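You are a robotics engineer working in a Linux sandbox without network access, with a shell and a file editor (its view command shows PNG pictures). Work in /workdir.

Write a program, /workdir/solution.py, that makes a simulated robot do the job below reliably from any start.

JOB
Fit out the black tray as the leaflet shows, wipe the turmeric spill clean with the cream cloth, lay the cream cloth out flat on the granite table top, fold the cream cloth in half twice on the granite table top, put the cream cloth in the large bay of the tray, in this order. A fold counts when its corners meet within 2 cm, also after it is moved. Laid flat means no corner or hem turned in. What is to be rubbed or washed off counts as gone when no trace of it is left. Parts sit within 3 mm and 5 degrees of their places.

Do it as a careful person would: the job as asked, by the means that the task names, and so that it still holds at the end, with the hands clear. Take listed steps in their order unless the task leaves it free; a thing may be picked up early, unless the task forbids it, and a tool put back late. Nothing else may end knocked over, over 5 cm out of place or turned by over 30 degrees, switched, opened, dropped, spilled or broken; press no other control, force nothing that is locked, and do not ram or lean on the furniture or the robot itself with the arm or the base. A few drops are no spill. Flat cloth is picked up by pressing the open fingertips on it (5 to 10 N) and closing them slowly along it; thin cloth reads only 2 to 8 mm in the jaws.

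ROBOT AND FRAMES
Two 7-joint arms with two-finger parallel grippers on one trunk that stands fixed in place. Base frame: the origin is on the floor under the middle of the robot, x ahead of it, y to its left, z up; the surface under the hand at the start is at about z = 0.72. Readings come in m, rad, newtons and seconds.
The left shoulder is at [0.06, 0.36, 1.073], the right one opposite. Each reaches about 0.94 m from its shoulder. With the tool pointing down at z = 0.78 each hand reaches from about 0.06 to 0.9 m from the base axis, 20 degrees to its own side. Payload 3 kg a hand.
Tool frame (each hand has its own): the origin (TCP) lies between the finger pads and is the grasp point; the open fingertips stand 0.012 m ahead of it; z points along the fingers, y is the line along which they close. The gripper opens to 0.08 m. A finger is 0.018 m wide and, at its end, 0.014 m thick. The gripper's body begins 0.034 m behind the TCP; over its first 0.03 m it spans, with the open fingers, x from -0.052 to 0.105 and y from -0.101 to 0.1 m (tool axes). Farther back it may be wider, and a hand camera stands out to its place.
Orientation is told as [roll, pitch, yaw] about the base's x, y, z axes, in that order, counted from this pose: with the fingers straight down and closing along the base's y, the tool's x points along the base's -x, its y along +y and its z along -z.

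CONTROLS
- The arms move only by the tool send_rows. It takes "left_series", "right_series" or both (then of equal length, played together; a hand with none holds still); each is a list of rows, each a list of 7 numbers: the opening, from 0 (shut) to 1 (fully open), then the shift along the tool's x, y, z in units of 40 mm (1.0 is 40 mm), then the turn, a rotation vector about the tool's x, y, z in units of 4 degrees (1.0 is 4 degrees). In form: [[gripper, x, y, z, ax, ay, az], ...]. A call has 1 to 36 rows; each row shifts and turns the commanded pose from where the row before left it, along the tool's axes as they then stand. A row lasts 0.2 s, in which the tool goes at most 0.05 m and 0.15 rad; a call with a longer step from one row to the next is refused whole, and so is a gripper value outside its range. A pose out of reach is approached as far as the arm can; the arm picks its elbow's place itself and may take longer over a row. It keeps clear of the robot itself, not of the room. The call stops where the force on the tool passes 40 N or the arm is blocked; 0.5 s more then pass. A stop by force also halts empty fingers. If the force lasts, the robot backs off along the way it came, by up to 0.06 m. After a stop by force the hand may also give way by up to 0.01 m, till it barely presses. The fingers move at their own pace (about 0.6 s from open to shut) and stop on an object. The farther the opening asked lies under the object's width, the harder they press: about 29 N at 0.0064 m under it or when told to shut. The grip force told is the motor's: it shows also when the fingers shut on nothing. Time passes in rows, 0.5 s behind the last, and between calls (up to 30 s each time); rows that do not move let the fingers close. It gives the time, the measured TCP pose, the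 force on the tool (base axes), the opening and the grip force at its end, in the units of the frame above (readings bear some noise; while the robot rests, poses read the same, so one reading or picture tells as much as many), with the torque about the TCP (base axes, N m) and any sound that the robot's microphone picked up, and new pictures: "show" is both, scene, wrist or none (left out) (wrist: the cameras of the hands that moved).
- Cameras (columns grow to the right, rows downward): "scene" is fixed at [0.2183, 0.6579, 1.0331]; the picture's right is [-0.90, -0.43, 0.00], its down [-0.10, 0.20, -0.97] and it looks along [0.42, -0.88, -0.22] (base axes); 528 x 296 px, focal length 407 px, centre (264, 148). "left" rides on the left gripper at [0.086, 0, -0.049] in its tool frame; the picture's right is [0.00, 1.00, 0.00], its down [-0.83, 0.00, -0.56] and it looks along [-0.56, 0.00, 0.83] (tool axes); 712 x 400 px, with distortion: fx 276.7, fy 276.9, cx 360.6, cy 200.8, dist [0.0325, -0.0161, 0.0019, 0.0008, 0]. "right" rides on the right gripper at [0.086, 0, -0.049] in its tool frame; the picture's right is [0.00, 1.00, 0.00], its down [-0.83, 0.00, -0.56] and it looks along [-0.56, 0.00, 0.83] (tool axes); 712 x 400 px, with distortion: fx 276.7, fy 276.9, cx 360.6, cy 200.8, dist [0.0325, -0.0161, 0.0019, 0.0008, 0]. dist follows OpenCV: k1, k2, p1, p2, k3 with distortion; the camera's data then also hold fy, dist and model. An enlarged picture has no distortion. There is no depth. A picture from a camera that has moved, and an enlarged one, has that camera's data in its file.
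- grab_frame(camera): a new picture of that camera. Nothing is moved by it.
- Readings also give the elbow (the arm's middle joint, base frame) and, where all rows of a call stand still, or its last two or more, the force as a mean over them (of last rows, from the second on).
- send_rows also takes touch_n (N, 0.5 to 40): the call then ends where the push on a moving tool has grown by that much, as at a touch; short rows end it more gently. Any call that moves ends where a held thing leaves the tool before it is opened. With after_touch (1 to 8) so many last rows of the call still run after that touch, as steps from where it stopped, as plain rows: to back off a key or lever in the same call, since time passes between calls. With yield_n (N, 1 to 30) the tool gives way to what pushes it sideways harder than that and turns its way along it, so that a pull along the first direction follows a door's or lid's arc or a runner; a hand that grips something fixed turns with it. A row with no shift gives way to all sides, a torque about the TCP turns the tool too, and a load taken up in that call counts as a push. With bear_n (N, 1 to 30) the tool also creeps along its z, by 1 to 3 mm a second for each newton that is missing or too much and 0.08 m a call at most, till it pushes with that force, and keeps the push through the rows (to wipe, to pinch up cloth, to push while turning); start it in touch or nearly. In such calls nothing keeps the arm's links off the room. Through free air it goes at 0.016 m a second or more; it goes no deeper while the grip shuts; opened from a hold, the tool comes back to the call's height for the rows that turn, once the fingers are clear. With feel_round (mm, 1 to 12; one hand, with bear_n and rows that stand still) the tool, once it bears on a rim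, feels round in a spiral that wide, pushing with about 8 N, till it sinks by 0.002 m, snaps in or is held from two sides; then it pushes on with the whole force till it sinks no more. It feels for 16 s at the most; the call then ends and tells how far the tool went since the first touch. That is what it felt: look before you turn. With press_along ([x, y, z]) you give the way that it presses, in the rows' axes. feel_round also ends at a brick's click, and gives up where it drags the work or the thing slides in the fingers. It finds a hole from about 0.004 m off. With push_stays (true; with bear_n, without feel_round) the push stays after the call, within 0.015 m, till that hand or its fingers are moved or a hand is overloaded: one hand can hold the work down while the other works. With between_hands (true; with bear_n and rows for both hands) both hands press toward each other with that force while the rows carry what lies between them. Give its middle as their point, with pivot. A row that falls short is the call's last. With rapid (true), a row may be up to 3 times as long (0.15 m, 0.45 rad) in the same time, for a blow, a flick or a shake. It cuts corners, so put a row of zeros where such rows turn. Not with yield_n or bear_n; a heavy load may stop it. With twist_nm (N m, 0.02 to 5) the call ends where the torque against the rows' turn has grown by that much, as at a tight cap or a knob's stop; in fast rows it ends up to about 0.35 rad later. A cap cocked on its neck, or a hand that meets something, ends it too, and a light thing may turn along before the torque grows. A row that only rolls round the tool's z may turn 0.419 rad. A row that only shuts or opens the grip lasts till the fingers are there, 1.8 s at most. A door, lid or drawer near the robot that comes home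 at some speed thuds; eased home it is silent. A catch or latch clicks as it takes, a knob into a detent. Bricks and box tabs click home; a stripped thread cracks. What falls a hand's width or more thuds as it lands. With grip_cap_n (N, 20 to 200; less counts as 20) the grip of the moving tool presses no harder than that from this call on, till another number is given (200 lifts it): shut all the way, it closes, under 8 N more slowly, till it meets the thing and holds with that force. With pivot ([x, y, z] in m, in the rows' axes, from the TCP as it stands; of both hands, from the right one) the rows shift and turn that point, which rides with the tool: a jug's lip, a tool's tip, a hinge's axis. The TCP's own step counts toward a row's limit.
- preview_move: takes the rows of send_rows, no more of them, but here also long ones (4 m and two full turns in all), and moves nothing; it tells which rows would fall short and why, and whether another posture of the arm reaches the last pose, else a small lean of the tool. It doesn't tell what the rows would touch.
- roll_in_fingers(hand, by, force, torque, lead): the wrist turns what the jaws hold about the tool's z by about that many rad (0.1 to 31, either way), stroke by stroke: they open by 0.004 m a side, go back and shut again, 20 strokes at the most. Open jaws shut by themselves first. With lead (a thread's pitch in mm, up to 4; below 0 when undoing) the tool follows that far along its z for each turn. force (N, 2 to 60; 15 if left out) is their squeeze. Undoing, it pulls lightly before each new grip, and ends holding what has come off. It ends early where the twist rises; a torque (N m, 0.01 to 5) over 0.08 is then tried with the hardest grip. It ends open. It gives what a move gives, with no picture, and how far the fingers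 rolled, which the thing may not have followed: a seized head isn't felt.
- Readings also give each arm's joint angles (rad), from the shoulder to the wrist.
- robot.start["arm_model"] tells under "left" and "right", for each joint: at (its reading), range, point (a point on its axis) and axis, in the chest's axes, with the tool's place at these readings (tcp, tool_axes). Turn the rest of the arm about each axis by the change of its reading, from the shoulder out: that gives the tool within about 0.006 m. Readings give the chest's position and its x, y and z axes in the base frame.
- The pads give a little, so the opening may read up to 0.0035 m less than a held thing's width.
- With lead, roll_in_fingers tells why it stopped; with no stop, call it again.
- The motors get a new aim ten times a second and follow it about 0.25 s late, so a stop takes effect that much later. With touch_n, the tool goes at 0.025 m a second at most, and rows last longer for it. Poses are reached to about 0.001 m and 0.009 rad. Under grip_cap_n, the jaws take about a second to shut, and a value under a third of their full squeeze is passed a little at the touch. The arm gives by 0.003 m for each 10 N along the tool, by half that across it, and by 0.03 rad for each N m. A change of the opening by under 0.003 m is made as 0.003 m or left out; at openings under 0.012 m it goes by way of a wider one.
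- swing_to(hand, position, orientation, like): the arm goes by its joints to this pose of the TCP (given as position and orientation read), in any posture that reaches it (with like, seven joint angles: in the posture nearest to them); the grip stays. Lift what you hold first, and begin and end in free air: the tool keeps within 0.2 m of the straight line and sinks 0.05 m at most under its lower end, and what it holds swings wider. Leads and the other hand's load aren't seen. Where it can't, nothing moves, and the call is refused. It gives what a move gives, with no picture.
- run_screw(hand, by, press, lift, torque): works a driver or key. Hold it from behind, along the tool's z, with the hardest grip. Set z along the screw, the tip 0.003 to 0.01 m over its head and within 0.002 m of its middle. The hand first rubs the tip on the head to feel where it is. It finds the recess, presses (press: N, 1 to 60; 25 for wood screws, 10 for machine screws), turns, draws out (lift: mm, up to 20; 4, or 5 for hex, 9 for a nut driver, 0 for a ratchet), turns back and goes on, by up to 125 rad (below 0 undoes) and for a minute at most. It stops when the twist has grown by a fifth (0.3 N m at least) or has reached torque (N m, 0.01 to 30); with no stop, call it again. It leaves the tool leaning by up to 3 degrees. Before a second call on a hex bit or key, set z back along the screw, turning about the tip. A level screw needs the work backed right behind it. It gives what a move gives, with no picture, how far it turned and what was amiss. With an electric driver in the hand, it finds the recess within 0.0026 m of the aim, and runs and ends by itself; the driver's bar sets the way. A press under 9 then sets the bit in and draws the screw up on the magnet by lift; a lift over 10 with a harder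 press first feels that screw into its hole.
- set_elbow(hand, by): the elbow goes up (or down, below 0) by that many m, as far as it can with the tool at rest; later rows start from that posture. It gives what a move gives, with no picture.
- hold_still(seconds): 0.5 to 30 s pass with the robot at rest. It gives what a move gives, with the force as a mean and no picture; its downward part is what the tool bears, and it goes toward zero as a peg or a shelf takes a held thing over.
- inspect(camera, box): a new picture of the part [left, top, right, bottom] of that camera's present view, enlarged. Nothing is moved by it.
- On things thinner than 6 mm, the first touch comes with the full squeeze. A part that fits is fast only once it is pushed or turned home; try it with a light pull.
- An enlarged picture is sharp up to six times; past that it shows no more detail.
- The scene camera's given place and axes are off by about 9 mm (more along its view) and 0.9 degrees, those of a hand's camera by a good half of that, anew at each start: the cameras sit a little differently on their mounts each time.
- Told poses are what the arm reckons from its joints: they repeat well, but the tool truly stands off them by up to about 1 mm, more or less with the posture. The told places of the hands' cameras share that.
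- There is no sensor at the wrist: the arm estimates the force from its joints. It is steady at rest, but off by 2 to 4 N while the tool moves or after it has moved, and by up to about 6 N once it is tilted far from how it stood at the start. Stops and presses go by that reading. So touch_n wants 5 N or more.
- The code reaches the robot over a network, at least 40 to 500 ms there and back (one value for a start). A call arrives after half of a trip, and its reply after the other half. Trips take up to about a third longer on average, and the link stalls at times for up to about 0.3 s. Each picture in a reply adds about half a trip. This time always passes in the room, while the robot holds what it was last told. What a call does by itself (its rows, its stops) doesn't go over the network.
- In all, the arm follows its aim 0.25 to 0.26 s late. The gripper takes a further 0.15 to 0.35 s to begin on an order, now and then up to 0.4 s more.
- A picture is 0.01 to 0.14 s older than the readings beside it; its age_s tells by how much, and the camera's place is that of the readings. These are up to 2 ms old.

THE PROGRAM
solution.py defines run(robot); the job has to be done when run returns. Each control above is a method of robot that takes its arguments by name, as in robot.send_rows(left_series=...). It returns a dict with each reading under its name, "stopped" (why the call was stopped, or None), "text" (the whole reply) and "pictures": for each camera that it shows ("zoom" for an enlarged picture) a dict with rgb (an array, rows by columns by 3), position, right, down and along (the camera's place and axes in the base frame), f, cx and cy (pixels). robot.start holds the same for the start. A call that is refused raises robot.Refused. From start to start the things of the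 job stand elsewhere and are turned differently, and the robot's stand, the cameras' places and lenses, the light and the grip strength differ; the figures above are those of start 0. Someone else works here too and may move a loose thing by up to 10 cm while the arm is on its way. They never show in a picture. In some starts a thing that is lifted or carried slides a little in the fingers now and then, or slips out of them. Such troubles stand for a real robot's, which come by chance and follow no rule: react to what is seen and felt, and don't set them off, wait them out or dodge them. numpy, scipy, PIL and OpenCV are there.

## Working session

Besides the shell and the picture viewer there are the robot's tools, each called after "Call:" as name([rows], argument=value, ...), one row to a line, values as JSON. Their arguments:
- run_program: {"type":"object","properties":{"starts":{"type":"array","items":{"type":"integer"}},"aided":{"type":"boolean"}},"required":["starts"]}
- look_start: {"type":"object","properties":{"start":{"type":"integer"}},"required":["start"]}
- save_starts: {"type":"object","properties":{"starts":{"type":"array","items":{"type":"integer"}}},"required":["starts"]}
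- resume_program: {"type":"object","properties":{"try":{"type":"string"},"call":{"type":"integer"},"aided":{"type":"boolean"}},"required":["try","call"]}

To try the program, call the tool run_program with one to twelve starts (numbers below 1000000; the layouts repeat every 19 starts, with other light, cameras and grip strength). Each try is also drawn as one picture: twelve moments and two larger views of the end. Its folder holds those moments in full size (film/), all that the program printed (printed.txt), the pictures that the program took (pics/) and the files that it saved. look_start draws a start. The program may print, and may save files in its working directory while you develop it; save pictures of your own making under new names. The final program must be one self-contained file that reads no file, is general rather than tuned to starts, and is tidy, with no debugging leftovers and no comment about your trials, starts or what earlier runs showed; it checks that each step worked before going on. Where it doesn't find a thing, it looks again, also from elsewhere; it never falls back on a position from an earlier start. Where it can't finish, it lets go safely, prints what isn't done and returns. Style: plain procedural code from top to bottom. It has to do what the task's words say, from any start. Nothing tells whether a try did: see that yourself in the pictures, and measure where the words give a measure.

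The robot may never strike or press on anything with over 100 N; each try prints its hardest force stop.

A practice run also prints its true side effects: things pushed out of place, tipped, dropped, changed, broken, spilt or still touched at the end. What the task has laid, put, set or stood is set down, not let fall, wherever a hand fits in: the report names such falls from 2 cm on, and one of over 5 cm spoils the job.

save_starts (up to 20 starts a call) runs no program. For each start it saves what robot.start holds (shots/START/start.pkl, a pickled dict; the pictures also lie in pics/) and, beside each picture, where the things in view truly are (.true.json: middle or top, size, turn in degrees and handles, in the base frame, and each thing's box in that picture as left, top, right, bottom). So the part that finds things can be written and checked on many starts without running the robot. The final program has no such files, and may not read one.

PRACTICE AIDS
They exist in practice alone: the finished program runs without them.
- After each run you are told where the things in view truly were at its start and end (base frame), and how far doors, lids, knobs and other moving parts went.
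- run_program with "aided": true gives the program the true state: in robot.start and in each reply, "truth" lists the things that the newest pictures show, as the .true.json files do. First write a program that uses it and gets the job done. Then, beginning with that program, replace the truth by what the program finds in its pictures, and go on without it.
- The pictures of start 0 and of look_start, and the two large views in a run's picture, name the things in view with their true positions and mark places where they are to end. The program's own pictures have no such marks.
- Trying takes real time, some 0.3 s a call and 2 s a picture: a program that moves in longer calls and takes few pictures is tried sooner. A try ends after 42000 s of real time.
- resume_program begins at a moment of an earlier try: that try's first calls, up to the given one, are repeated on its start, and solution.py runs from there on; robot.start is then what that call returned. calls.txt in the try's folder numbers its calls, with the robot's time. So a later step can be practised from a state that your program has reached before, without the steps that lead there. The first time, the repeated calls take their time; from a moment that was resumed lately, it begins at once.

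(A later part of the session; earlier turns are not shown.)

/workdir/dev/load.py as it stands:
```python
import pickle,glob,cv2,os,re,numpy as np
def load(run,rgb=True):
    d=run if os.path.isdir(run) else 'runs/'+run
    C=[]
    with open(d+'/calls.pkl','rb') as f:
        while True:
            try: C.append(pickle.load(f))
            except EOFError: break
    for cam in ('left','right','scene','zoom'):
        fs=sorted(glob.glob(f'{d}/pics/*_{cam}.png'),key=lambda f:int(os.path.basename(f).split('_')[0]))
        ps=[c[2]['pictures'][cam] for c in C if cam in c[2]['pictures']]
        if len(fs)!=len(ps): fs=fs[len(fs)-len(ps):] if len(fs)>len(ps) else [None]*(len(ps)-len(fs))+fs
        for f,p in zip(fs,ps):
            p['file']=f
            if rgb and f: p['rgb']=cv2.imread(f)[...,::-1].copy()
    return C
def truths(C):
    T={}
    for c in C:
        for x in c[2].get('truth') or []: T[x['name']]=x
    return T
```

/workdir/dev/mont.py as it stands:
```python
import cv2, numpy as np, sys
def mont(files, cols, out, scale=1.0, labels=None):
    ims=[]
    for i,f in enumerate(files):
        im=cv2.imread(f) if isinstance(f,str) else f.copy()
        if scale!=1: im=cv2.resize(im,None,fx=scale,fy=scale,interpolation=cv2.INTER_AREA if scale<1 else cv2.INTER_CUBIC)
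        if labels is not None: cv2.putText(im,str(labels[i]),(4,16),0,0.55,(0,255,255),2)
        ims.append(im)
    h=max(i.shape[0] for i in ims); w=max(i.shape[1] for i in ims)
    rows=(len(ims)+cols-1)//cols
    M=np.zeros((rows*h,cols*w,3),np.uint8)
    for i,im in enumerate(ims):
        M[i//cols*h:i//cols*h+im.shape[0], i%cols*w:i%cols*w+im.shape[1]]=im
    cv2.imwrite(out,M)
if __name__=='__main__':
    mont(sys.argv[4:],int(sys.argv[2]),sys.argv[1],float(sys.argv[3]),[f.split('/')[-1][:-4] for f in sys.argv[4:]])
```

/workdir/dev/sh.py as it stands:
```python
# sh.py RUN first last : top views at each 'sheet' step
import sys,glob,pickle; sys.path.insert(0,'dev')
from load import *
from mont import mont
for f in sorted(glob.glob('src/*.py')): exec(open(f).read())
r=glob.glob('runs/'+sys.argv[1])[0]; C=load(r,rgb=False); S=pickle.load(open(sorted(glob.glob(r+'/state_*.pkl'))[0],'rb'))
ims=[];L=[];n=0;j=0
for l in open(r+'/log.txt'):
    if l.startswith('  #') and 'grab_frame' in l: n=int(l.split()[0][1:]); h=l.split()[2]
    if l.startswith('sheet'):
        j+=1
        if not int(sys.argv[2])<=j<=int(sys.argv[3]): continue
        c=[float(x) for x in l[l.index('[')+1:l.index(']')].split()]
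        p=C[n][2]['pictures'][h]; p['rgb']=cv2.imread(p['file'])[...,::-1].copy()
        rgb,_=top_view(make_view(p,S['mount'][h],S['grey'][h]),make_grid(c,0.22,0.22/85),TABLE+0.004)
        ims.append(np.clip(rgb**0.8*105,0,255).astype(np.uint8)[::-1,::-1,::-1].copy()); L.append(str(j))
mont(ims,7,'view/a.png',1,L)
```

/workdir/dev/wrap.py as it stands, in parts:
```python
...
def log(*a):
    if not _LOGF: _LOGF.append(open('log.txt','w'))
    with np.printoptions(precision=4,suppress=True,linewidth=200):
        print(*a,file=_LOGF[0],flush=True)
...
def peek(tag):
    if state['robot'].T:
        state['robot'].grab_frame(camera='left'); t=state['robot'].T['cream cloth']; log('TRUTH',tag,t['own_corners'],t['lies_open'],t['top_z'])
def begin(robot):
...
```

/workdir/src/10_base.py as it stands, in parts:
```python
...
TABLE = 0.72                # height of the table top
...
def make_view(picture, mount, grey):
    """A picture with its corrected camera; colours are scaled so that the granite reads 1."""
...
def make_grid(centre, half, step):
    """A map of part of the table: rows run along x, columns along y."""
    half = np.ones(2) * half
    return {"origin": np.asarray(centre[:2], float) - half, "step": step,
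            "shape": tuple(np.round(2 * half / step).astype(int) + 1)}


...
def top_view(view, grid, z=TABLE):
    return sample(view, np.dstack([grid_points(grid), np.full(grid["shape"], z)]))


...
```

Call:
run_program(starts=[480,481,482,483,484,485,486,487,488,489,490,491], aided=true)

```text
start 480: the program ran to its end; ended at 962 s after 480 calls; force stops 0; side effects: none; picture: runs/094_start480/film.png
truly, at the start (base frame, m): yellow rack middle [0.586, -0.119, 0.734], turned 1.0 degrees; white soap tub middle [0.559, 0.0, 0.742], turned -94.0 degrees; green scourer middle [0.778, -0.011, 0.73], turned -40.0 degrees; cream cloth middle [0.642, 0.249, 0.725], its own corners [[0.645, 0.281, 0.724], [0.47, 0.136, 0.724], [0.566, 0.263, 0.722], [0.818, 0.361, 0.721]], 57% lying open; turmeric spill middle [0.59, -0.05, 0.72], turned -90.0 degrees; granite table top top [0.65, -0.05, 0.72], turned -90.0 degrees; large bay of the tray top [0.602, -0.385, 0.724], turned -90.0 degrees; black tray middle [0.645, -0.385, 0.733], turned -90.0 degrees
truly, at the end (base frame, m): yellow rack middle [0.76, -0.348, 0.738], turned 90.0 degrees; white soap tub middle [0.76, -0.45, 0.746], turned -80.0 degrees; green scourer middle [0.76, -0.348, 0.762], turned 90.0 degrees; cream cloth middle [0.608, 0.061, 0.727], its own corners [[0.449, 0.009, 0.731], [0.489, 0.207, 0.721], [0.812, 0.084, 0.721], [0.659, -0.018, 0.721]], 62% lying open; granite table top top [0.65, -0.05, 0.72], turned -90.0 degrees; large bay of the tray top [0.602, -0.385, 0.724], turned -90.0 degrees; black tray middle [0.644, -0.385, 0.733], turned -90.0 degrees
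Stopped, because the cloth would not lie flat. Not done: lay out and fold the cloth; put the cloth in the bay.

start 481: the program ran to its end; ended at 910 s after 443 calls; force stops 0; side effects: none; picture: runs/094_start481/film.png
truly, at the start (base frame, m): yellow rack middle [0.657, -0.221, 0.734], turned 53.0 degrees; white soap tub middle [0.827, -0.237, 0.742], turned -45.0 degrees; green scourer middle [0.822, -0.022, 0.73], turned 19.0 degrees; cream cloth middle [0.68, 0.24, 0.725], its own corners [[0.683, 0.274, 0.725], [0.503, 0.134, 0.724], [0.606, 0.258, 0.722], [0.862, 0.343, 0.721]], 57% lying open; turmeric spill middle [0.64, -0.1, 0.72], turned -90.0 degrees; granite table top top [0.7, -0.1, 0.72], turned -90.0 degrees; large bay of the tray top [0.652, -0.435, 0.724], turned -90.0 degrees; black tray middle [0.695, -0.435, 0.733], turned -90.0 degrees
truly, at the end (base frame, m): yellow rack middle [0.811, -0.398, 0.738], turned 90.0 degrees; white soap tub middle [0.812, -0.498, 0.746], turned -13.0 degrees; green scourer middle [0.812, -0.397, 0.762], turned -90.0 degrees; cream cloth middle [0.766, 0.089, 0.735], its own corners [[0.716, 0.198, 0.721], [0.727, 0.194, 0.732], [0.704, 0.071, 0.734], [0.709, 0.075, 0.741]], 22% lying open; granite table top top [0.7, -0.1, 0.72], turned -90.0 degrees; large bay of the tray top [0.652, -0.435, 0.724], turned -90.0 degrees; black tray middle [0.695, -0.435, 0.733], turned -90.0 degrees
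Stopped, because the cloth would not lie flat. Not done: lay out and fold the cloth; put the cloth in the bay.

start 482: the program ran to its end; ended at 1014 s after 447 calls; force stops 0; side effects: none; picture: runs/094_start482/film.png
truly, at the start (base frame, m): yellow rack middle [0.624, -0.198, 0.734], turned 25.0 degrees; white soap tub middle [0.537, -0.059, 0.742], turned -44.0 degrees; green scourer middle [0.724, -0.085, 0.73], turned -25.0 degrees; cream cloth middle [0.584, 0.253, 0.725], its own corners [[0.577, 0.286, 0.725], [0.443, 0.102, 0.724], [0.507, 0.249, 0.722], [0.728, 0.404, 0.721]], 57% lying open; turmeric spill middle [0.59, -0.05, 0.72], turned -90.0 degrees; granite table top top [0.65, -0.05, 0.72], turned -90.0 degrees; large bay of the tray top [0.602, -0.385, 0.724], turned -90.0 degrees; black tray middle [0.645, -0.385, 0.733], turned -90.0 degrees
truly, at the end (base frame, m): yellow rack middle [0.76, -0.349, 0.738], turned 90.0 degrees; white soap tub middle [0.76, -0.448, 0.746], turned -28.0 degrees; green scourer middle [0.761, -0.348, 0.762], turned -90.0 degrees; cream cloth middle [0.746, 0.084, 0.737], its own corners [[0.713, 0.088, 0.722], [0.714, 0.149, 0.721], [0.721, 0.162, 0.721], [0.755, 0.131, 0.736]], 18% lying open; granite table top top [0.65, -0.05, 0.72], turned -90.0 degrees; large bay of the tray top [0.602, -0.385, 0.724], turned -90.0 degrees; black tray middle [0.645, -0.385, 0.733], turned -90.0 degrees
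Stopped, because the cloth would not lie flat. Not done: lay out and fold the cloth; put the cloth in the bay.

start 483: the program ran to its end; ended at 1125 s after 508 calls; force stops 0; side effects: none; picture: runs/094_start483/film.png
truly, at the start (base frame, m): yellow rack middle [0.683, -0.105, 0.734], turned -8.0 degrees; white soap tub middle [0.539, -0.117, 0.742], turned -111.0 degrees; green scourer middle [0.669, 0.026, 0.73], turned -128.0 degrees; cream cloth middle [0.625, 0.265, 0.725], its own corners [[0.62, 0.299, 0.725], [0.47, 0.128, 0.724], [0.548, 0.269, 0.722], [0.784, 0.399, 0.721]], 57% lying open; turmeric spill middle [0.59, -0.05, 0.72], turned -90.0 degrees; granite table top top [0.65, -0.05, 0.72], turned -90.0 degrees; large bay of the tray top [0.602, -0.385, 0.724], turned -90.0 degrees; black tray middle [0.645, -0.385, 0.733], turned -90.0 degrees
truly, at the end (base frame, m): yellow rack middle [0.76, -0.348, 0.738], turned 90.0 degrees; white soap tub middle [0.761, -0.448, 0.746], turned -96.0 degrees; green scourer middle [0.761, -0.347, 0.762], turned -90.0 degrees; cream cloth middle [0.627, 0.043, 0.722], its own corners [[0.814, 0.187, 0.726], [0.775, -0.071, 0.721], [0.45, -0.091, 0.721], [0.461, 0.18, 0.725]], 97% lying open; granite table top top [0.65, -0.05, 0.72], turned -90.0 degrees; large bay of the tray top [0.602, -0.385, 0.724], turned -90.0 degrees; black tray middle [0.645, -0.385, 0.733], turned -90.0 degrees
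Stopped, because the cloth would not lie flat. Not done: lay out and fold the cloth; put the cloth in the bay.

start 484: the program ran to its end; ended at 812 s after 370 calls; force stops 0; side effects: none; picture: runs/094_start484/film.png
truly, at the start (base frame, m): yellow rack middle [0.764, -0.051, 0.734], turned -150.0 degrees; white soap tub middle [0.719, 0.069, 0.742], turned -18.0 degrees; green scourer middle [0.646, -0.054, 0.73], turned 107.0 degrees; cream cloth middle [0.594, 0.333, 0.725], its own corners [[0.589, 0.366, 0.725], [0.445, 0.19, 0.724], [0.517, 0.333, 0.722], [0.747, 0.475, 0.721]], 57% lying open; turmeric spill middle [0.59, 0.0, 0.72], turned -90.0 degrees; granite table top top [0.65, 0.0, 0.72], turned -90.0 degrees; large bay of the tray top [0.603, -0.335, 0.724], turned -90.0 degrees; black tray middle [0.645, -0.335, 0.733], turned -90.0 degrees
truly, at the end (base frame, m): yellow rack middle [0.76, -0.299, 0.738], turned -90.0 degrees; white soap tub middle [0.761, -0.399, 0.746], turned 57.0 degrees; green scourer middle [0.761, -0.299, 0.762], turned 90.0 degrees; cream cloth middle [0.664, -0.007, 0.744], its own corners [[0.625, 0.021, 0.726], [0.689, -0.073, 0.721], [0.574, -0.018, 0.721], [0.636, -0.011, 0.722]], 23% lying open; large bay of the tray top [0.602, -0.335, 0.724], turned -90.0 degrees; black tray middle [0.645, -0.335, 0.733], turned -90.0 degrees
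Stopped, because the cloth would not lie flat. Not done: lay out and fold the cloth; put the cloth in the bay.

start 485: the program ran to its end; ended at 1019 s after 487 calls; force stops 0; side effects: none; picture: runs/094_start485/film.png
truly, at the start (base frame, m): yellow rack middle [0.644, -0.091, 0.734], turned 133.0 degrees; white soap tub middle [0.616, 0.062, 0.742], turned -44.0 degrees; green scourer middle [0.769, 0.146, 0.73], turned 97.0 degrees; cream cloth middle [0.653, 0.419, 0.725], its own corners [[0.667, 0.45, 0.725], [0.451, 0.379, 0.724], [0.588, 0.46, 0.722], [0.858, 0.459, 0.721]], 57% lying open; turmeric spill middle [0.64, 0.05, 0.72], turned -90.0 degrees; granite table top top [0.7, 0.05, 0.72], turned -90.0 degrees; large bay of the tray top [0.653, -0.285, 0.724], turned -90.0 degrees; black tray middle [0.695, -0.285, 0.733], turned -90.0 degrees
truly, at the end (base frame, m): yellow rack middle [0.81, -0.248, 0.738], turned 90.0 degrees; white soap tub middle [0.81, -0.349, 0.746], turned -29.0 degrees; green scourer middle [0.811, -0.248, 0.762], turned -90.0 degrees; cream cloth middle [0.522, 0.058, 0.722], its own corners [[0.706, 0.204, 0.722], [0.673, -0.047, 0.721], [0.353, -0.079, 0.721], [0.351, 0.188, 0.723]], 96% lying open; granite table top top [0.7, 0.05, 0.72], turned -90.0 degrees; large bay of the tray top [0.652, -0.285, 0.724], turned -90.0 degrees; black tray middle [0.694, -0.285, 0.733], turned -90.0 degrees
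Stopped, because the cloth would not lie flat. Not done: lay out and fold the cloth; put the cloth in the bay.

start 486: the program ran to its end; ended at 806 s after 405 calls; force stops 0; side effects: none; picture: runs/094_start486/film.png
truly, at the start (base frame, m): yellow rack middle [0.655, -0.15, 0.734], turned -13.0 degrees; white soap tub middle [0.747, 0.047, 0.742], turned -155.0 degrees; green scourer middle [0.648, 0.036, 0.73], turned 119.0 degrees; cream cloth middle [0.581, 0.282, 0.725], its own corners [[0.576, 0.316, 0.725], [0.432, 0.141, 0.724], [0.504, 0.284, 0.722], [0.736, 0.422, 0.721]], 56% lying open; turmeric spill middle [0.59, 0.0, 0.72], turned -90.0 degrees; granite table top top [0.65, 0.0, 0.72], turned -90.0 degrees; large bay of the tray top [0.602, -0.335, 0.724], turned -90.0 degrees; black tray middle [0.645, -0.335, 0.733], turned -90.0 degrees; leaflet middle [0.906, 0.059, 0.853], turned -92.0 degrees
truly, at the end (base frame, m): yellow rack middle [0.76, -0.298, 0.738], turned 90.0 degrees; white soap tub middle [0.76, -0.398, 0.746], turned -110.0 degrees; green scourer middle [0.761, -0.298, 0.762], turned 91.0 degrees; cream cloth middle [0.732, 0.102, 0.738], its own corners [[0.655, 0.143, 0.721], [0.645, 0.16, 0.721], [0.702, 0.097, 0.721], [0.694, 0.127, 0.733]], 19% lying open; granite table top top [0.65, 0.0, 0.72], turned -90.0 degrees; large bay of the tray top [0.602, -0.335, 0.724], turned -90.0 degrees; black tray middle [0.645, -0.335, 0.733], turned -90.0 degrees
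Stopped, because the cloth would not lie flat. Not done: lay out and fold the cloth; put the cloth in the bay.

start 487: the program ran to its end; ended at 813 s after 383 calls; force stops 0; side effects: none; picture: runs/094_start487/film.png
truly, at the start (base frame, m): yellow rack middle [0.523, 0.012, 0.734], turned 83.0 degrees; white soap tub middle [0.745, 0.041, 0.742], turned -77.0 degrees; green scourer middle [0.618, -0.127, 0.73], turned 161.0 degrees; cream cloth middle [0.638, 0.311, 0.725], its own corners [[0.637, 0.345, 0.725], [0.47, 0.191, 0.724], [0.562, 0.322, 0.722], [0.81, 0.428, 0.721]], 57% lying open; turmeric spill middle [0.59, -0.05, 0.72], turned -90.0 degrees; granite table top top [0.65, -0.05, 0.72], turned -90.0 degrees; large bay of the tray top [0.602, -0.385, 0.724], turned -90.0 degrees; black tray middle [0.645, -0.385, 0.733], turned -90.0 degrees
truly, at the end (base frame, m): yellow rack middle [0.762, -0.348, 0.738], turned 90.0 degrees; white soap tub middle [0.762, -0.449, 0.746], turned -47.0 degrees; green scourer middle [0.762, -0.348, 0.762], turned -89.0 degrees; cream cloth middle [0.395, 0.335, 0.73], its own corners [[0.494, 0.388, 0.722], [0.445, 0.249, 0.721], [0.48, 0.275, 0.721], [0.52, 0.365, 0.731]], 30% lying open; granite table top top [0.65, -0.05, 0.72], turned -90.0 degrees; large bay of the tray top [0.603, -0.385, 0.724], turned -90.0 degrees; black tray middle [0.645, -0.385, 0.733], turned -90.0 degrees
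Stopped, because the cloth would not lie flat. Not done: lay out and fold the cloth; put the cloth in the bay.

start 488: the program ran to its end; ended at 1088 s after 525 calls; force stops 0; side effects: none; picture: runs/094_start488/film.png
truly, at the start (base frame, m): yellow rack middle [0.587, 0.029, 0.734], turned -69.0 degrees; white soap tub middle [0.837, 0.151, 0.742], turned -99.0 degrees; green scourer middle [0.741, -0.135, 0.73], turned -85.0 degrees; cream cloth middle [0.656, 0.339, 0.725], its own corners [[0.664, 0.372, 0.725], [0.464, 0.264, 0.724], [0.585, 0.369, 0.722], [0.852, 0.411, 0.721]], 57% lying open; turmeric spill middle [0.64, 0.0, 0.72], turned -90.0 degrees; granite table top top [0.7, 0.0, 0.72], turned -90.0 degrees; large bay of the tray top [0.652, -0.335, 0.724], turned -90.0 degrees; black tray middle [0.695, -0.335, 0.733], turned -90.0 degrees
truly, at the end (base frame, m): yellow rack middle [0.811, -0.299, 0.738], turned -90.0 degrees; white soap tub middle [0.81, -0.4, 0.746], turned -28.0 degrees; green scourer middle [0.812, -0.299, 0.762], turned -90.0 degrees; cream cloth middle [0.6, 0.099, 0.733], its own corners [[0.571, 0.174, 0.721], [0.533, 0.172, 0.721], [0.62, 0.162, 0.721], [0.622, 0.163, 0.723]], 22% lying open; granite table top top [0.7, 0.0, 0.72], turned -90.0 degrees; large bay of the tray top [0.652, -0.336, 0.724], turned -90.0 degrees; black tray middle [0.695, -0.336, 0.733], turned -90.0 degrees
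Stopped, because the cloth would not lie flat. Not done: lay out and fold the cloth; put the cloth in the bay.

start 489: the program ran to its end; ended at 1144 s after 515 calls; force stops 0; side effects: none; picture: runs/094_start489/film.png
truly, at the start (base frame, m): yellow rack middle [0.742, -0.099, 0.734], turned -135.0 degrees; white soap tub middle [0.631, 0.007, 0.742], turned 142.0 degrees; green scourer middle [0.697, 0.139, 0.73], turned 46.0 degrees; cream cloth middle [0.621, 0.365, 0.725], its own corners [[0.616, 0.398, 0.725], [0.469, 0.225, 0.724], [0.544, 0.367, 0.722], [0.777, 0.502, 0.721]], 56% lying open; turmeric spill middle [0.59, 0.05, 0.72], turned -90.0 degrees; granite table top top [0.65, 0.05, 0.72], turned -90.0 degrees; large bay of the tray top [0.602, -0.285, 0.724], turned -90.0 degrees; black tray middle [0.645, -0.285, 0.733], turned -90.0 degrees
truly, at the end (base frame, m): yellow rack middle [0.761, -0.25, 0.738], turned -90.0 degrees; white soap tub middle [0.761, -0.35, 0.746], turned 157.0 degrees; green scourer middle [0.762, -0.249, 0.762], turned -90.0 degrees; cream cloth middle [0.517, 0.081, 0.722], its own corners [[0.68, 0.238, 0.728], [0.706, -0.036, 0.721], [0.359, -0.071, 0.721], [0.335, 0.2, 0.721]], 100% lying open; granite table top top [0.65, 0.05, 0.72], turned -90.0 degrees; large bay of the tray top [0.602, -0.286, 0.724], turned -90.0 degrees; black tray middle [0.645, -0.286, 0.733], turned -90.0 degrees
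Stopped, because the cloth would not lie flat. Not done: lay out and fold the cloth; put the cloth in the bay.

start 490: the program ran to its end; ended at 2002 s after 907 calls; force stops 0; side effects: none; picture: runs/094_start490/film.png
truly, at the start (base frame, m): yellow rack middle [0.791, -0.035, 0.734], turned 85.0 degrees; white soap tub middle [0.738, 0.125, 0.742], turned -113.0 degrees; green scourer middle [0.633, -0.111, 0.73], turned 153.0 degrees; cream cloth middle [0.634, 0.313, 0.725], its own corners [[0.633, 0.348, 0.725], [0.47, 0.189, 0.724], [0.558, 0.323, 0.722], [0.803, 0.436, 0.721]], 57% lying open; turmeric spill middle [0.59, -0.05, 0.72], turned -90.0 degrees; granite table top top [0.65, -0.05, 0.72], turned -90.0 degrees; large bay of the tray top [0.602, -0.385, 0.724], turned -90.0 degrees; black tray middle [0.645, -0.385, 0.733], turned -90.0 degrees
truly, at the end (base frame, m): cream cloth middle [0.517, 0.05, 0.724], its own corners [[0.343, -0.104, 0.721], [0.379, 0.152, 0.725], [0.674, 0.201, 0.721], [0.692, -0.07, 0.73]], 93% lying open; granite table top top [0.65, -0.05, 0.72], turned -90.0 degrees; black tray middle [0.642, -0.385, 0.733], turned -91.0 degrees
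EXC SystemError: time cap

start 491: the program ran to its end; ended at 840 s after 420 calls; force stops 0; side effects: none; picture: runs/094_start491/film.png
truly, at the start (base frame, m): yellow rack middle [0.682, -0.094, 0.734], turned -116.0 degrees; white soap tub middle [0.694, 0.186, 0.742], turned -79.0 degrees; green scourer middle [0.617, 0.11, 0.73], turned 97.0 degrees; cream cloth middle [0.634, 0.366, 0.725], its own corners [[0.636, 0.4, 0.725], [0.461, 0.253, 0.724], [0.559, 0.381, 0.722], [0.812, 0.476, 0.721]], 56% lying open; turmeric spill middle [0.59, 0.05, 0.72], turned -90.0 degrees; granite table top top [0.65, 0.05, 0.72], turned -90.0 degrees; large bay of the tray top [0.603, -0.285, 0.724], turned -90.0 degrees; black tray middle [0.645, -0.285, 0.733], turned -90.0 degrees
truly, at the end (base frame, m): yellow rack middle [0.76, -0.248, 0.738], turned -90.0 degrees; white soap tub middle [0.761, -0.348, 0.746], turned -5.0 degrees; green scourer middle [0.761, -0.247, 0.762], turned 90.0 degrees; cream cloth middle [0.699, 0.158, 0.741], its own corners [[0.621, 0.077, 0.732], [0.672, 0.252, 0.721], [0.687, 0.253, 0.721], [0.703, 0.042, 0.723]], 24% lying open; granite table top top [0.65, 0.05, 0.72], turned -90.0 degrees; large bay of the tray top [0.602, -0.285, 0.724], turned -90.0 degrees; black tray middle [0.645, -0.285, 0.733], turned -90.0 degrees
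Stopped, because the cloth would not lie flat. Not done: lay out and fold the cloth; put the cloth in the bay.
```

```bash
cd /workdir; for r in runs/094*; do echo -n "${r: -3} "; awk '/^sheet/{n++} /^spread/{printf "sp%s ", $(NF-2)} /^FORCED/{printf "FORCED@%d ", n} /STAGE flat/{printf "flat@%d ", n} END{print "end@" n}' $r/log.txt; done; python3 dev/k.py 094 | cut -c1-150; python3 dev/sh.py 094_start483 6 40
```

```text
480 flat@5 sp3.2 sp4.0 sp8.5 FORCED@5 end@41
481 flat@5 sp3.5 sp3.9 sp10.8 FORCED@5 end@41
482 flat@10 sp9.1 sp12.0 sp7.2 FORCED@10 end@46
483 flat@5 sp7.5 sp5.2 sp13.1 FORCED@5 end@41
484 flat@5 sp8.6 sp14.6 sp8.5 FORCED@5 end@41
485 flat@5 sp8.2 sp11.9 sp7.5 FORCED@5 end@41
486 flat@5 sp5.5 sp3.2 sp12.1 FORCED@5 end@41
487 flat@5 sp5.0 sp4.6 sp11.0 FORCED@5 end@41
488 flat@5 sp3.6 sp7.8 sp9.4 FORCED@5 end@41
489 flat@5 sp4.7 sp15.4 sp8.9 FORCED@5 end@41
490 flat@5 sp2.1 sp5.4 sp10.7 FORCED@5 flat@35 sp1.8 sp1.6 sp5.4 sp20.4 end@68
491 flat@6 sp9.1 sp7.1 sp21.4 end@42
480 | flat(5) | f1 -2,-2,10 2,1,14 | dr 2 | fold2 -2,0,2 0,-4,2 0,1,4 =5 | RuntimeError: the cloth would not lie flat
481 | flat(5) | f1 1,0,6 2,2,13 | dr 1 | fold2 -3,2,1 5,-9,1 3,-1,4 =14 | RuntimeError: the cloth would not lie flat
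482 | flat(10) | f1 8,-2,2 10,5,13 | dr 2 | fold2 6,6,2 4,-4,2 -5,-1,2 =13 | RuntimeError: the cloth would not lie flat
483 | flat(5) | f1 -9,-6,8 1,2,14 | dr 2 | fold2 -3,2,4 2,-10,4 6,-6,7 =13 | RuntimeError: the cloth would not lie flat
484 | flat(5) | f1 7,1,2 12,4,13 | dr 2 | fold2 7,5,2 1,-8,2 -5,-3,3 =14 | RuntimeError: the cloth would not lie flat
485 | flat(5) | f1 8,0,3 14,2,15 | dr 5 | fold2 7,4,2 3,-2,3 -6,1,4 =13 | RuntimeError: the cloth would not lie flat
486 | flat(5) | f1 3,4,8 -1,0,8 | dr 3 | fold2 -5,0,2 1,-1,3 -4,7,3 =9 | RuntimeError: the cloth would not lie flat
487 | flat(5) | f1 4,2,9 2,3,14 | dr 2 | fold2 -3,3,1 -1,-1,1 -7,7,3 =10 | RuntimeError: the cloth would not lie flat
488 | flat(5) | f1 -1,-2,6 4,2,11 | dr 4 | fold2 1,1,2 3,-4,2 3,2,4 =6 | RuntimeError: the cloth would not lie flat
489 | flat(5) | f1 4,-2,2 11,6,14 | dr 5 | fold2 7,6,2 7,2,3 1,5,4 =9 | RuntimeError: the cloth would not lie flat
490 | flat(5) | f1 -4,-1,8 3,1,14 | dr 5 | fold2 -2,1,1 2,-3,2 4,3,4 =7 | flat(35) | f1 -27,33,-6 6,-3,-10 | dr 0 | fold2 0,1,-2 3,3,11 17,35,5 =39 | 
491 | flat(6) | f1 -13,-7,10 7,-2,13 | dr 4 | fold2 3,-3,1 10,-5,2 20,-3,6 =21 | RuntimeError: the cloth would not lie flat
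```

View /workdir/view/a.png

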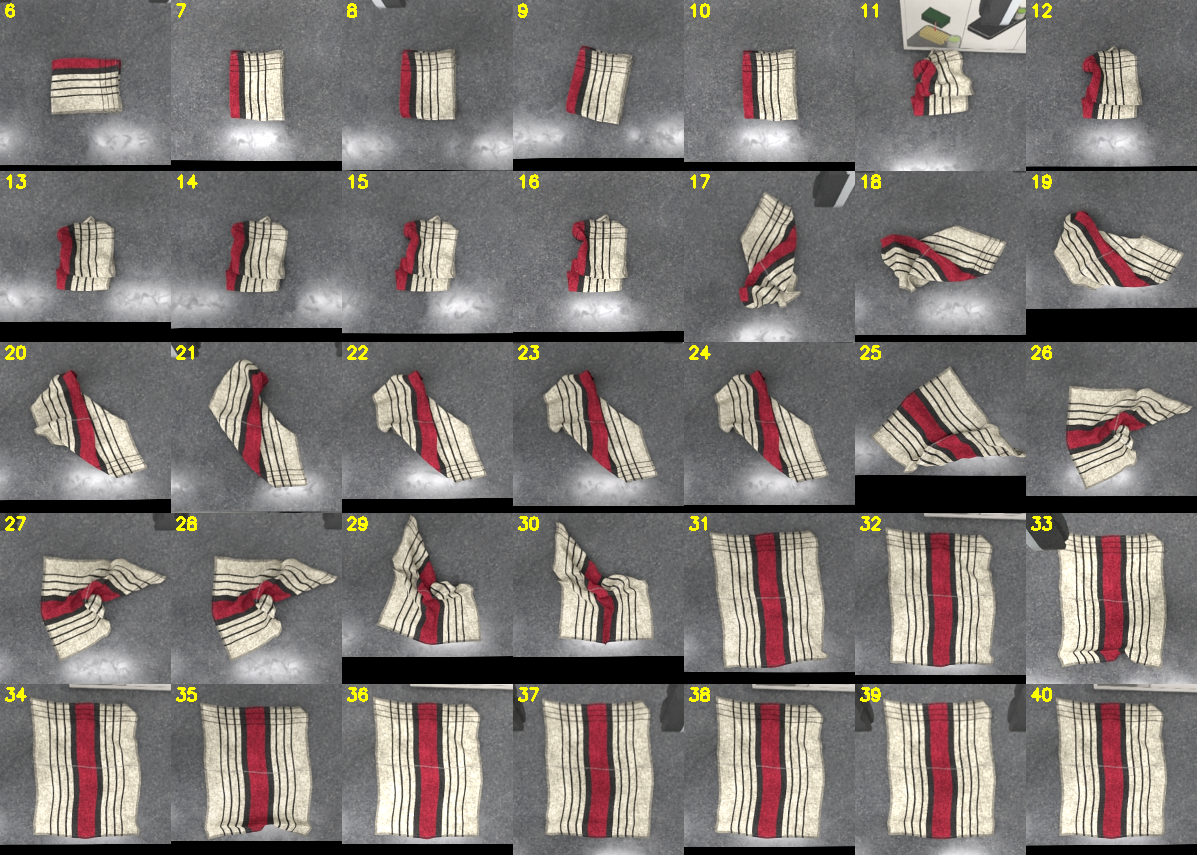

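```bash
cd /workdir && cat > dev/sh2.py <<'E'
# sh2.py RUNGLOB 'steps expr' [px] : top views at chosen 'sheet' steps, a row a run
import sys,glob,pickle; sys.path.insert(0,'dev')
from load import *
from mont import mont
for f in sorted(glob.glob('src/*.py')): exec(open(f).read())
ims=[];L=[]; px=int(sys.argv[3]) if len(sys.argv)>3 else 52
for r in sorted(glob.glob('runs/'+sys.argv[1])):
    C=load(r,rgb=False); S=pickle.load(open(sorted(glob.glob(r+'/state_*.pkl'))[0],'rb')); A=[]
    for l in open(r+'/log.txt'):
        if l.startswith('  #') and 'grab_frame' in l: n=int(l.split()[0][1:]); h=l.split()[2]
        if l.startswith('sheet'): A.append((n,h,[float(x) for x in l[l.index('[')+1:l.index(']')].split()]))
    want=list(eval(sys.argv[2]))
    for j in want:
        if j>len(A) or j<-len(A): ims.append(np.zeros((2*px+1,2*px+1,3),np.uint8)); L.append(''); continue
        n,h,c=A[j-1 if j>0 else j]; p=C[n][2]['pictures'][h]; p['rgb']=cv2.imread(p['file'])[...,::-1].copy()
        rgb,_=top_view(make_view(p,S['mount'][h],S['grey'][h]),make_grid(c,0.22,0.22/px/2),TABLE+0.004)
        ims.append(cv2.resize(np.clip(rgb**0.8*105,0,255).astype(np.uint8)[::-1,::-1,::-1].copy(),(2*px+1,2*px+1),interpolation=cv2.INTER_AREA)); L.append(r[-3:] if j==want[0] else '')
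mont(ims,len(want),'view/a.png',1,L)
E
python3 dev/sh2.py '094*' 'range(9,43,3)'
```

```text
(no output)
```

View /workdir/view/a.png

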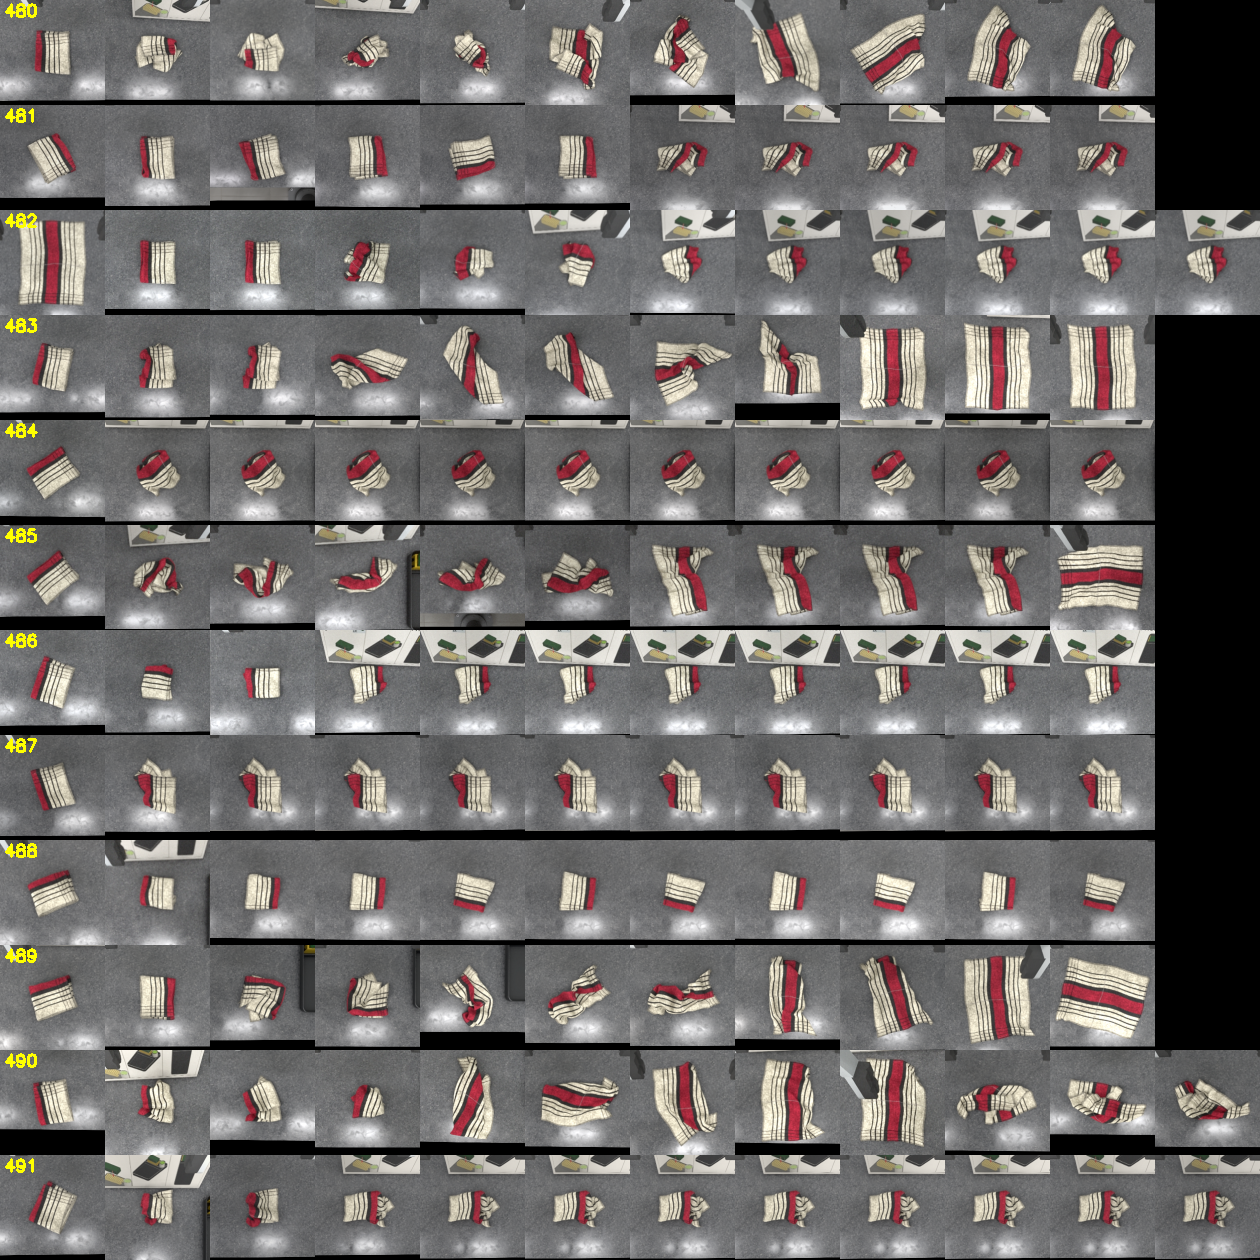

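```bash
cd /workdir; ls; wc -l src/*; cat dev/build.sh; cat dev/cv.py; cat dev/wrap.py
```

```text
__pycache__
dev
pics
runs
shots
solution.py
src
src_068
src_074
src_076
src_077
src_082
src_083
src_091
src_old
start0
view
  376 src/10_base.py
  366 src/20_find.py
  437 src/30_parts.py
  238 src/40_see.py
  296 src/50_cloth.py
  283 src/60_fold.py
   23 src/90_run.py
 2019 total
#!/bin/bash
# build.sh [extra files]: development build
cd /workdir; cat src/*.py "$@" dev/wrap.py > solution.py; python3 -m py_compile solution.py; date


# the first finished stack is rejected, to exercise folding anew
_fold_again = fold_again
def fold_again(spread):
    ok = _fold_again(spread)
    if ok and not state.get("forced"):
        state["forced"] = True; log("FORCED"); return False
    return ok


# ---- development wrapper ----
import pickle as _pk, time as _tm, traceback as _tb
_LOGF=[]; CAP=2000
def log(*a):
    if not _LOGF: _LOGF.append(open('log.txt','w'))
    with np.printoptions(precision=4,suppress=True,linewidth=200):
        print(*a,file=_LOGF[0],flush=True)
class _Spy:
    def __init__(s,robot):
        s._r=robot; s.start=robot.start; s.Refused=robot.Refused; s._f=open('calls.pkl','wb'); s.n=0; s.T={}; s.t0=_tm.time()
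        s._keep('start',{},robot.start)
    def _keep(s,name,kw,r):
        d={k:v for k,v in r.items() if k!='pictures'}
        d['pictures']={c:{k:v for k,v in p.items() if k!='rgb'} for c,p in (r.get('pictures') or {}).items()}
        _pk.dump((name,kw,d),s._f); s._f.flush()
        for x in r.get('truth') or []: s.T[x['name']]=x
        if 'time' in r and name!='start':
            hs=[h for h in ('left','right') if h+'_series' in kw or kw.get('hand')==h]
            log('  #%d'%s.n,r['time'],name[:5],{k:v for k,v in kw.items() if 'series' not in k and k not in('position','orientation','like')} or '',*['%s %s %s F%s w%s'%(h[0].upper(),r[h+'_position'],r[h+'_orientation'],r[h+'_contact_force'],r[h+'_grip_width']) for h in hs],r['stopped'] or '',*[l for l in r['text'].split('\n') if not l.startswith(('time','left_','right_','chest','stopped')) and 'joints allow' not in l])
        elif name!='start': log('  #%d'%s.n,name,kw.get('camera',''),*[(x['own_corners'],x['lies_open']) for x in r.get('truth') or [] if 'cloth' in x['name']],*['SPILL' for x in r.get('truth') or [] if 'spill' in x['name']])
    def __getattr__(s,name):
        f=getattr(s._r,name)
        def g(**kw):
            if state['reading'].get('time',0)-s.start.get('time',0)>CAP: raise SystemError('time cap')
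            r=f(**kw); s.n+=1; s._keep(name,kw,r); return r
        return g
_run=run
def run(robot):
    spy=_Spy(robot)
    try: _run(spy)
    except Exception:
        log(_tb.format_exc()); print('EXC',_tb.format_exc().split('\n')[-2])
    finally: log('wall',_tm.time()-spy.t0)

def dump_state(tag=''):
    t=state['robot'].T.get('cream cloth')
    log('STAGE',tag,state['robot'].n,state['reading'].get('time'))
    if t: log('TRUTH',tag,t['own_corners'],t['lies_open'],t['top_z'])
    _pk.dump({k:v for k,v in state.items() if k not in ('robot','reading')},open('state_%s.pkl'%tag,'wb'))
def peek(tag):
    if state['robot'].T:
        state['robot'].grab_frame(camera='left'); t=state['robot'].T['cream cloth']; log('TRUTH',tag,t['own_corners'],t['lies_open'],t['top_z'])
def begin(robot):
    state.clear()
    state.update(robot=robot, reading=robot.start, grip={hand: JAW for hand in HANDS}, mount={}, grey={}, tray=None, parts={}, seated=set(), fallen={})
```

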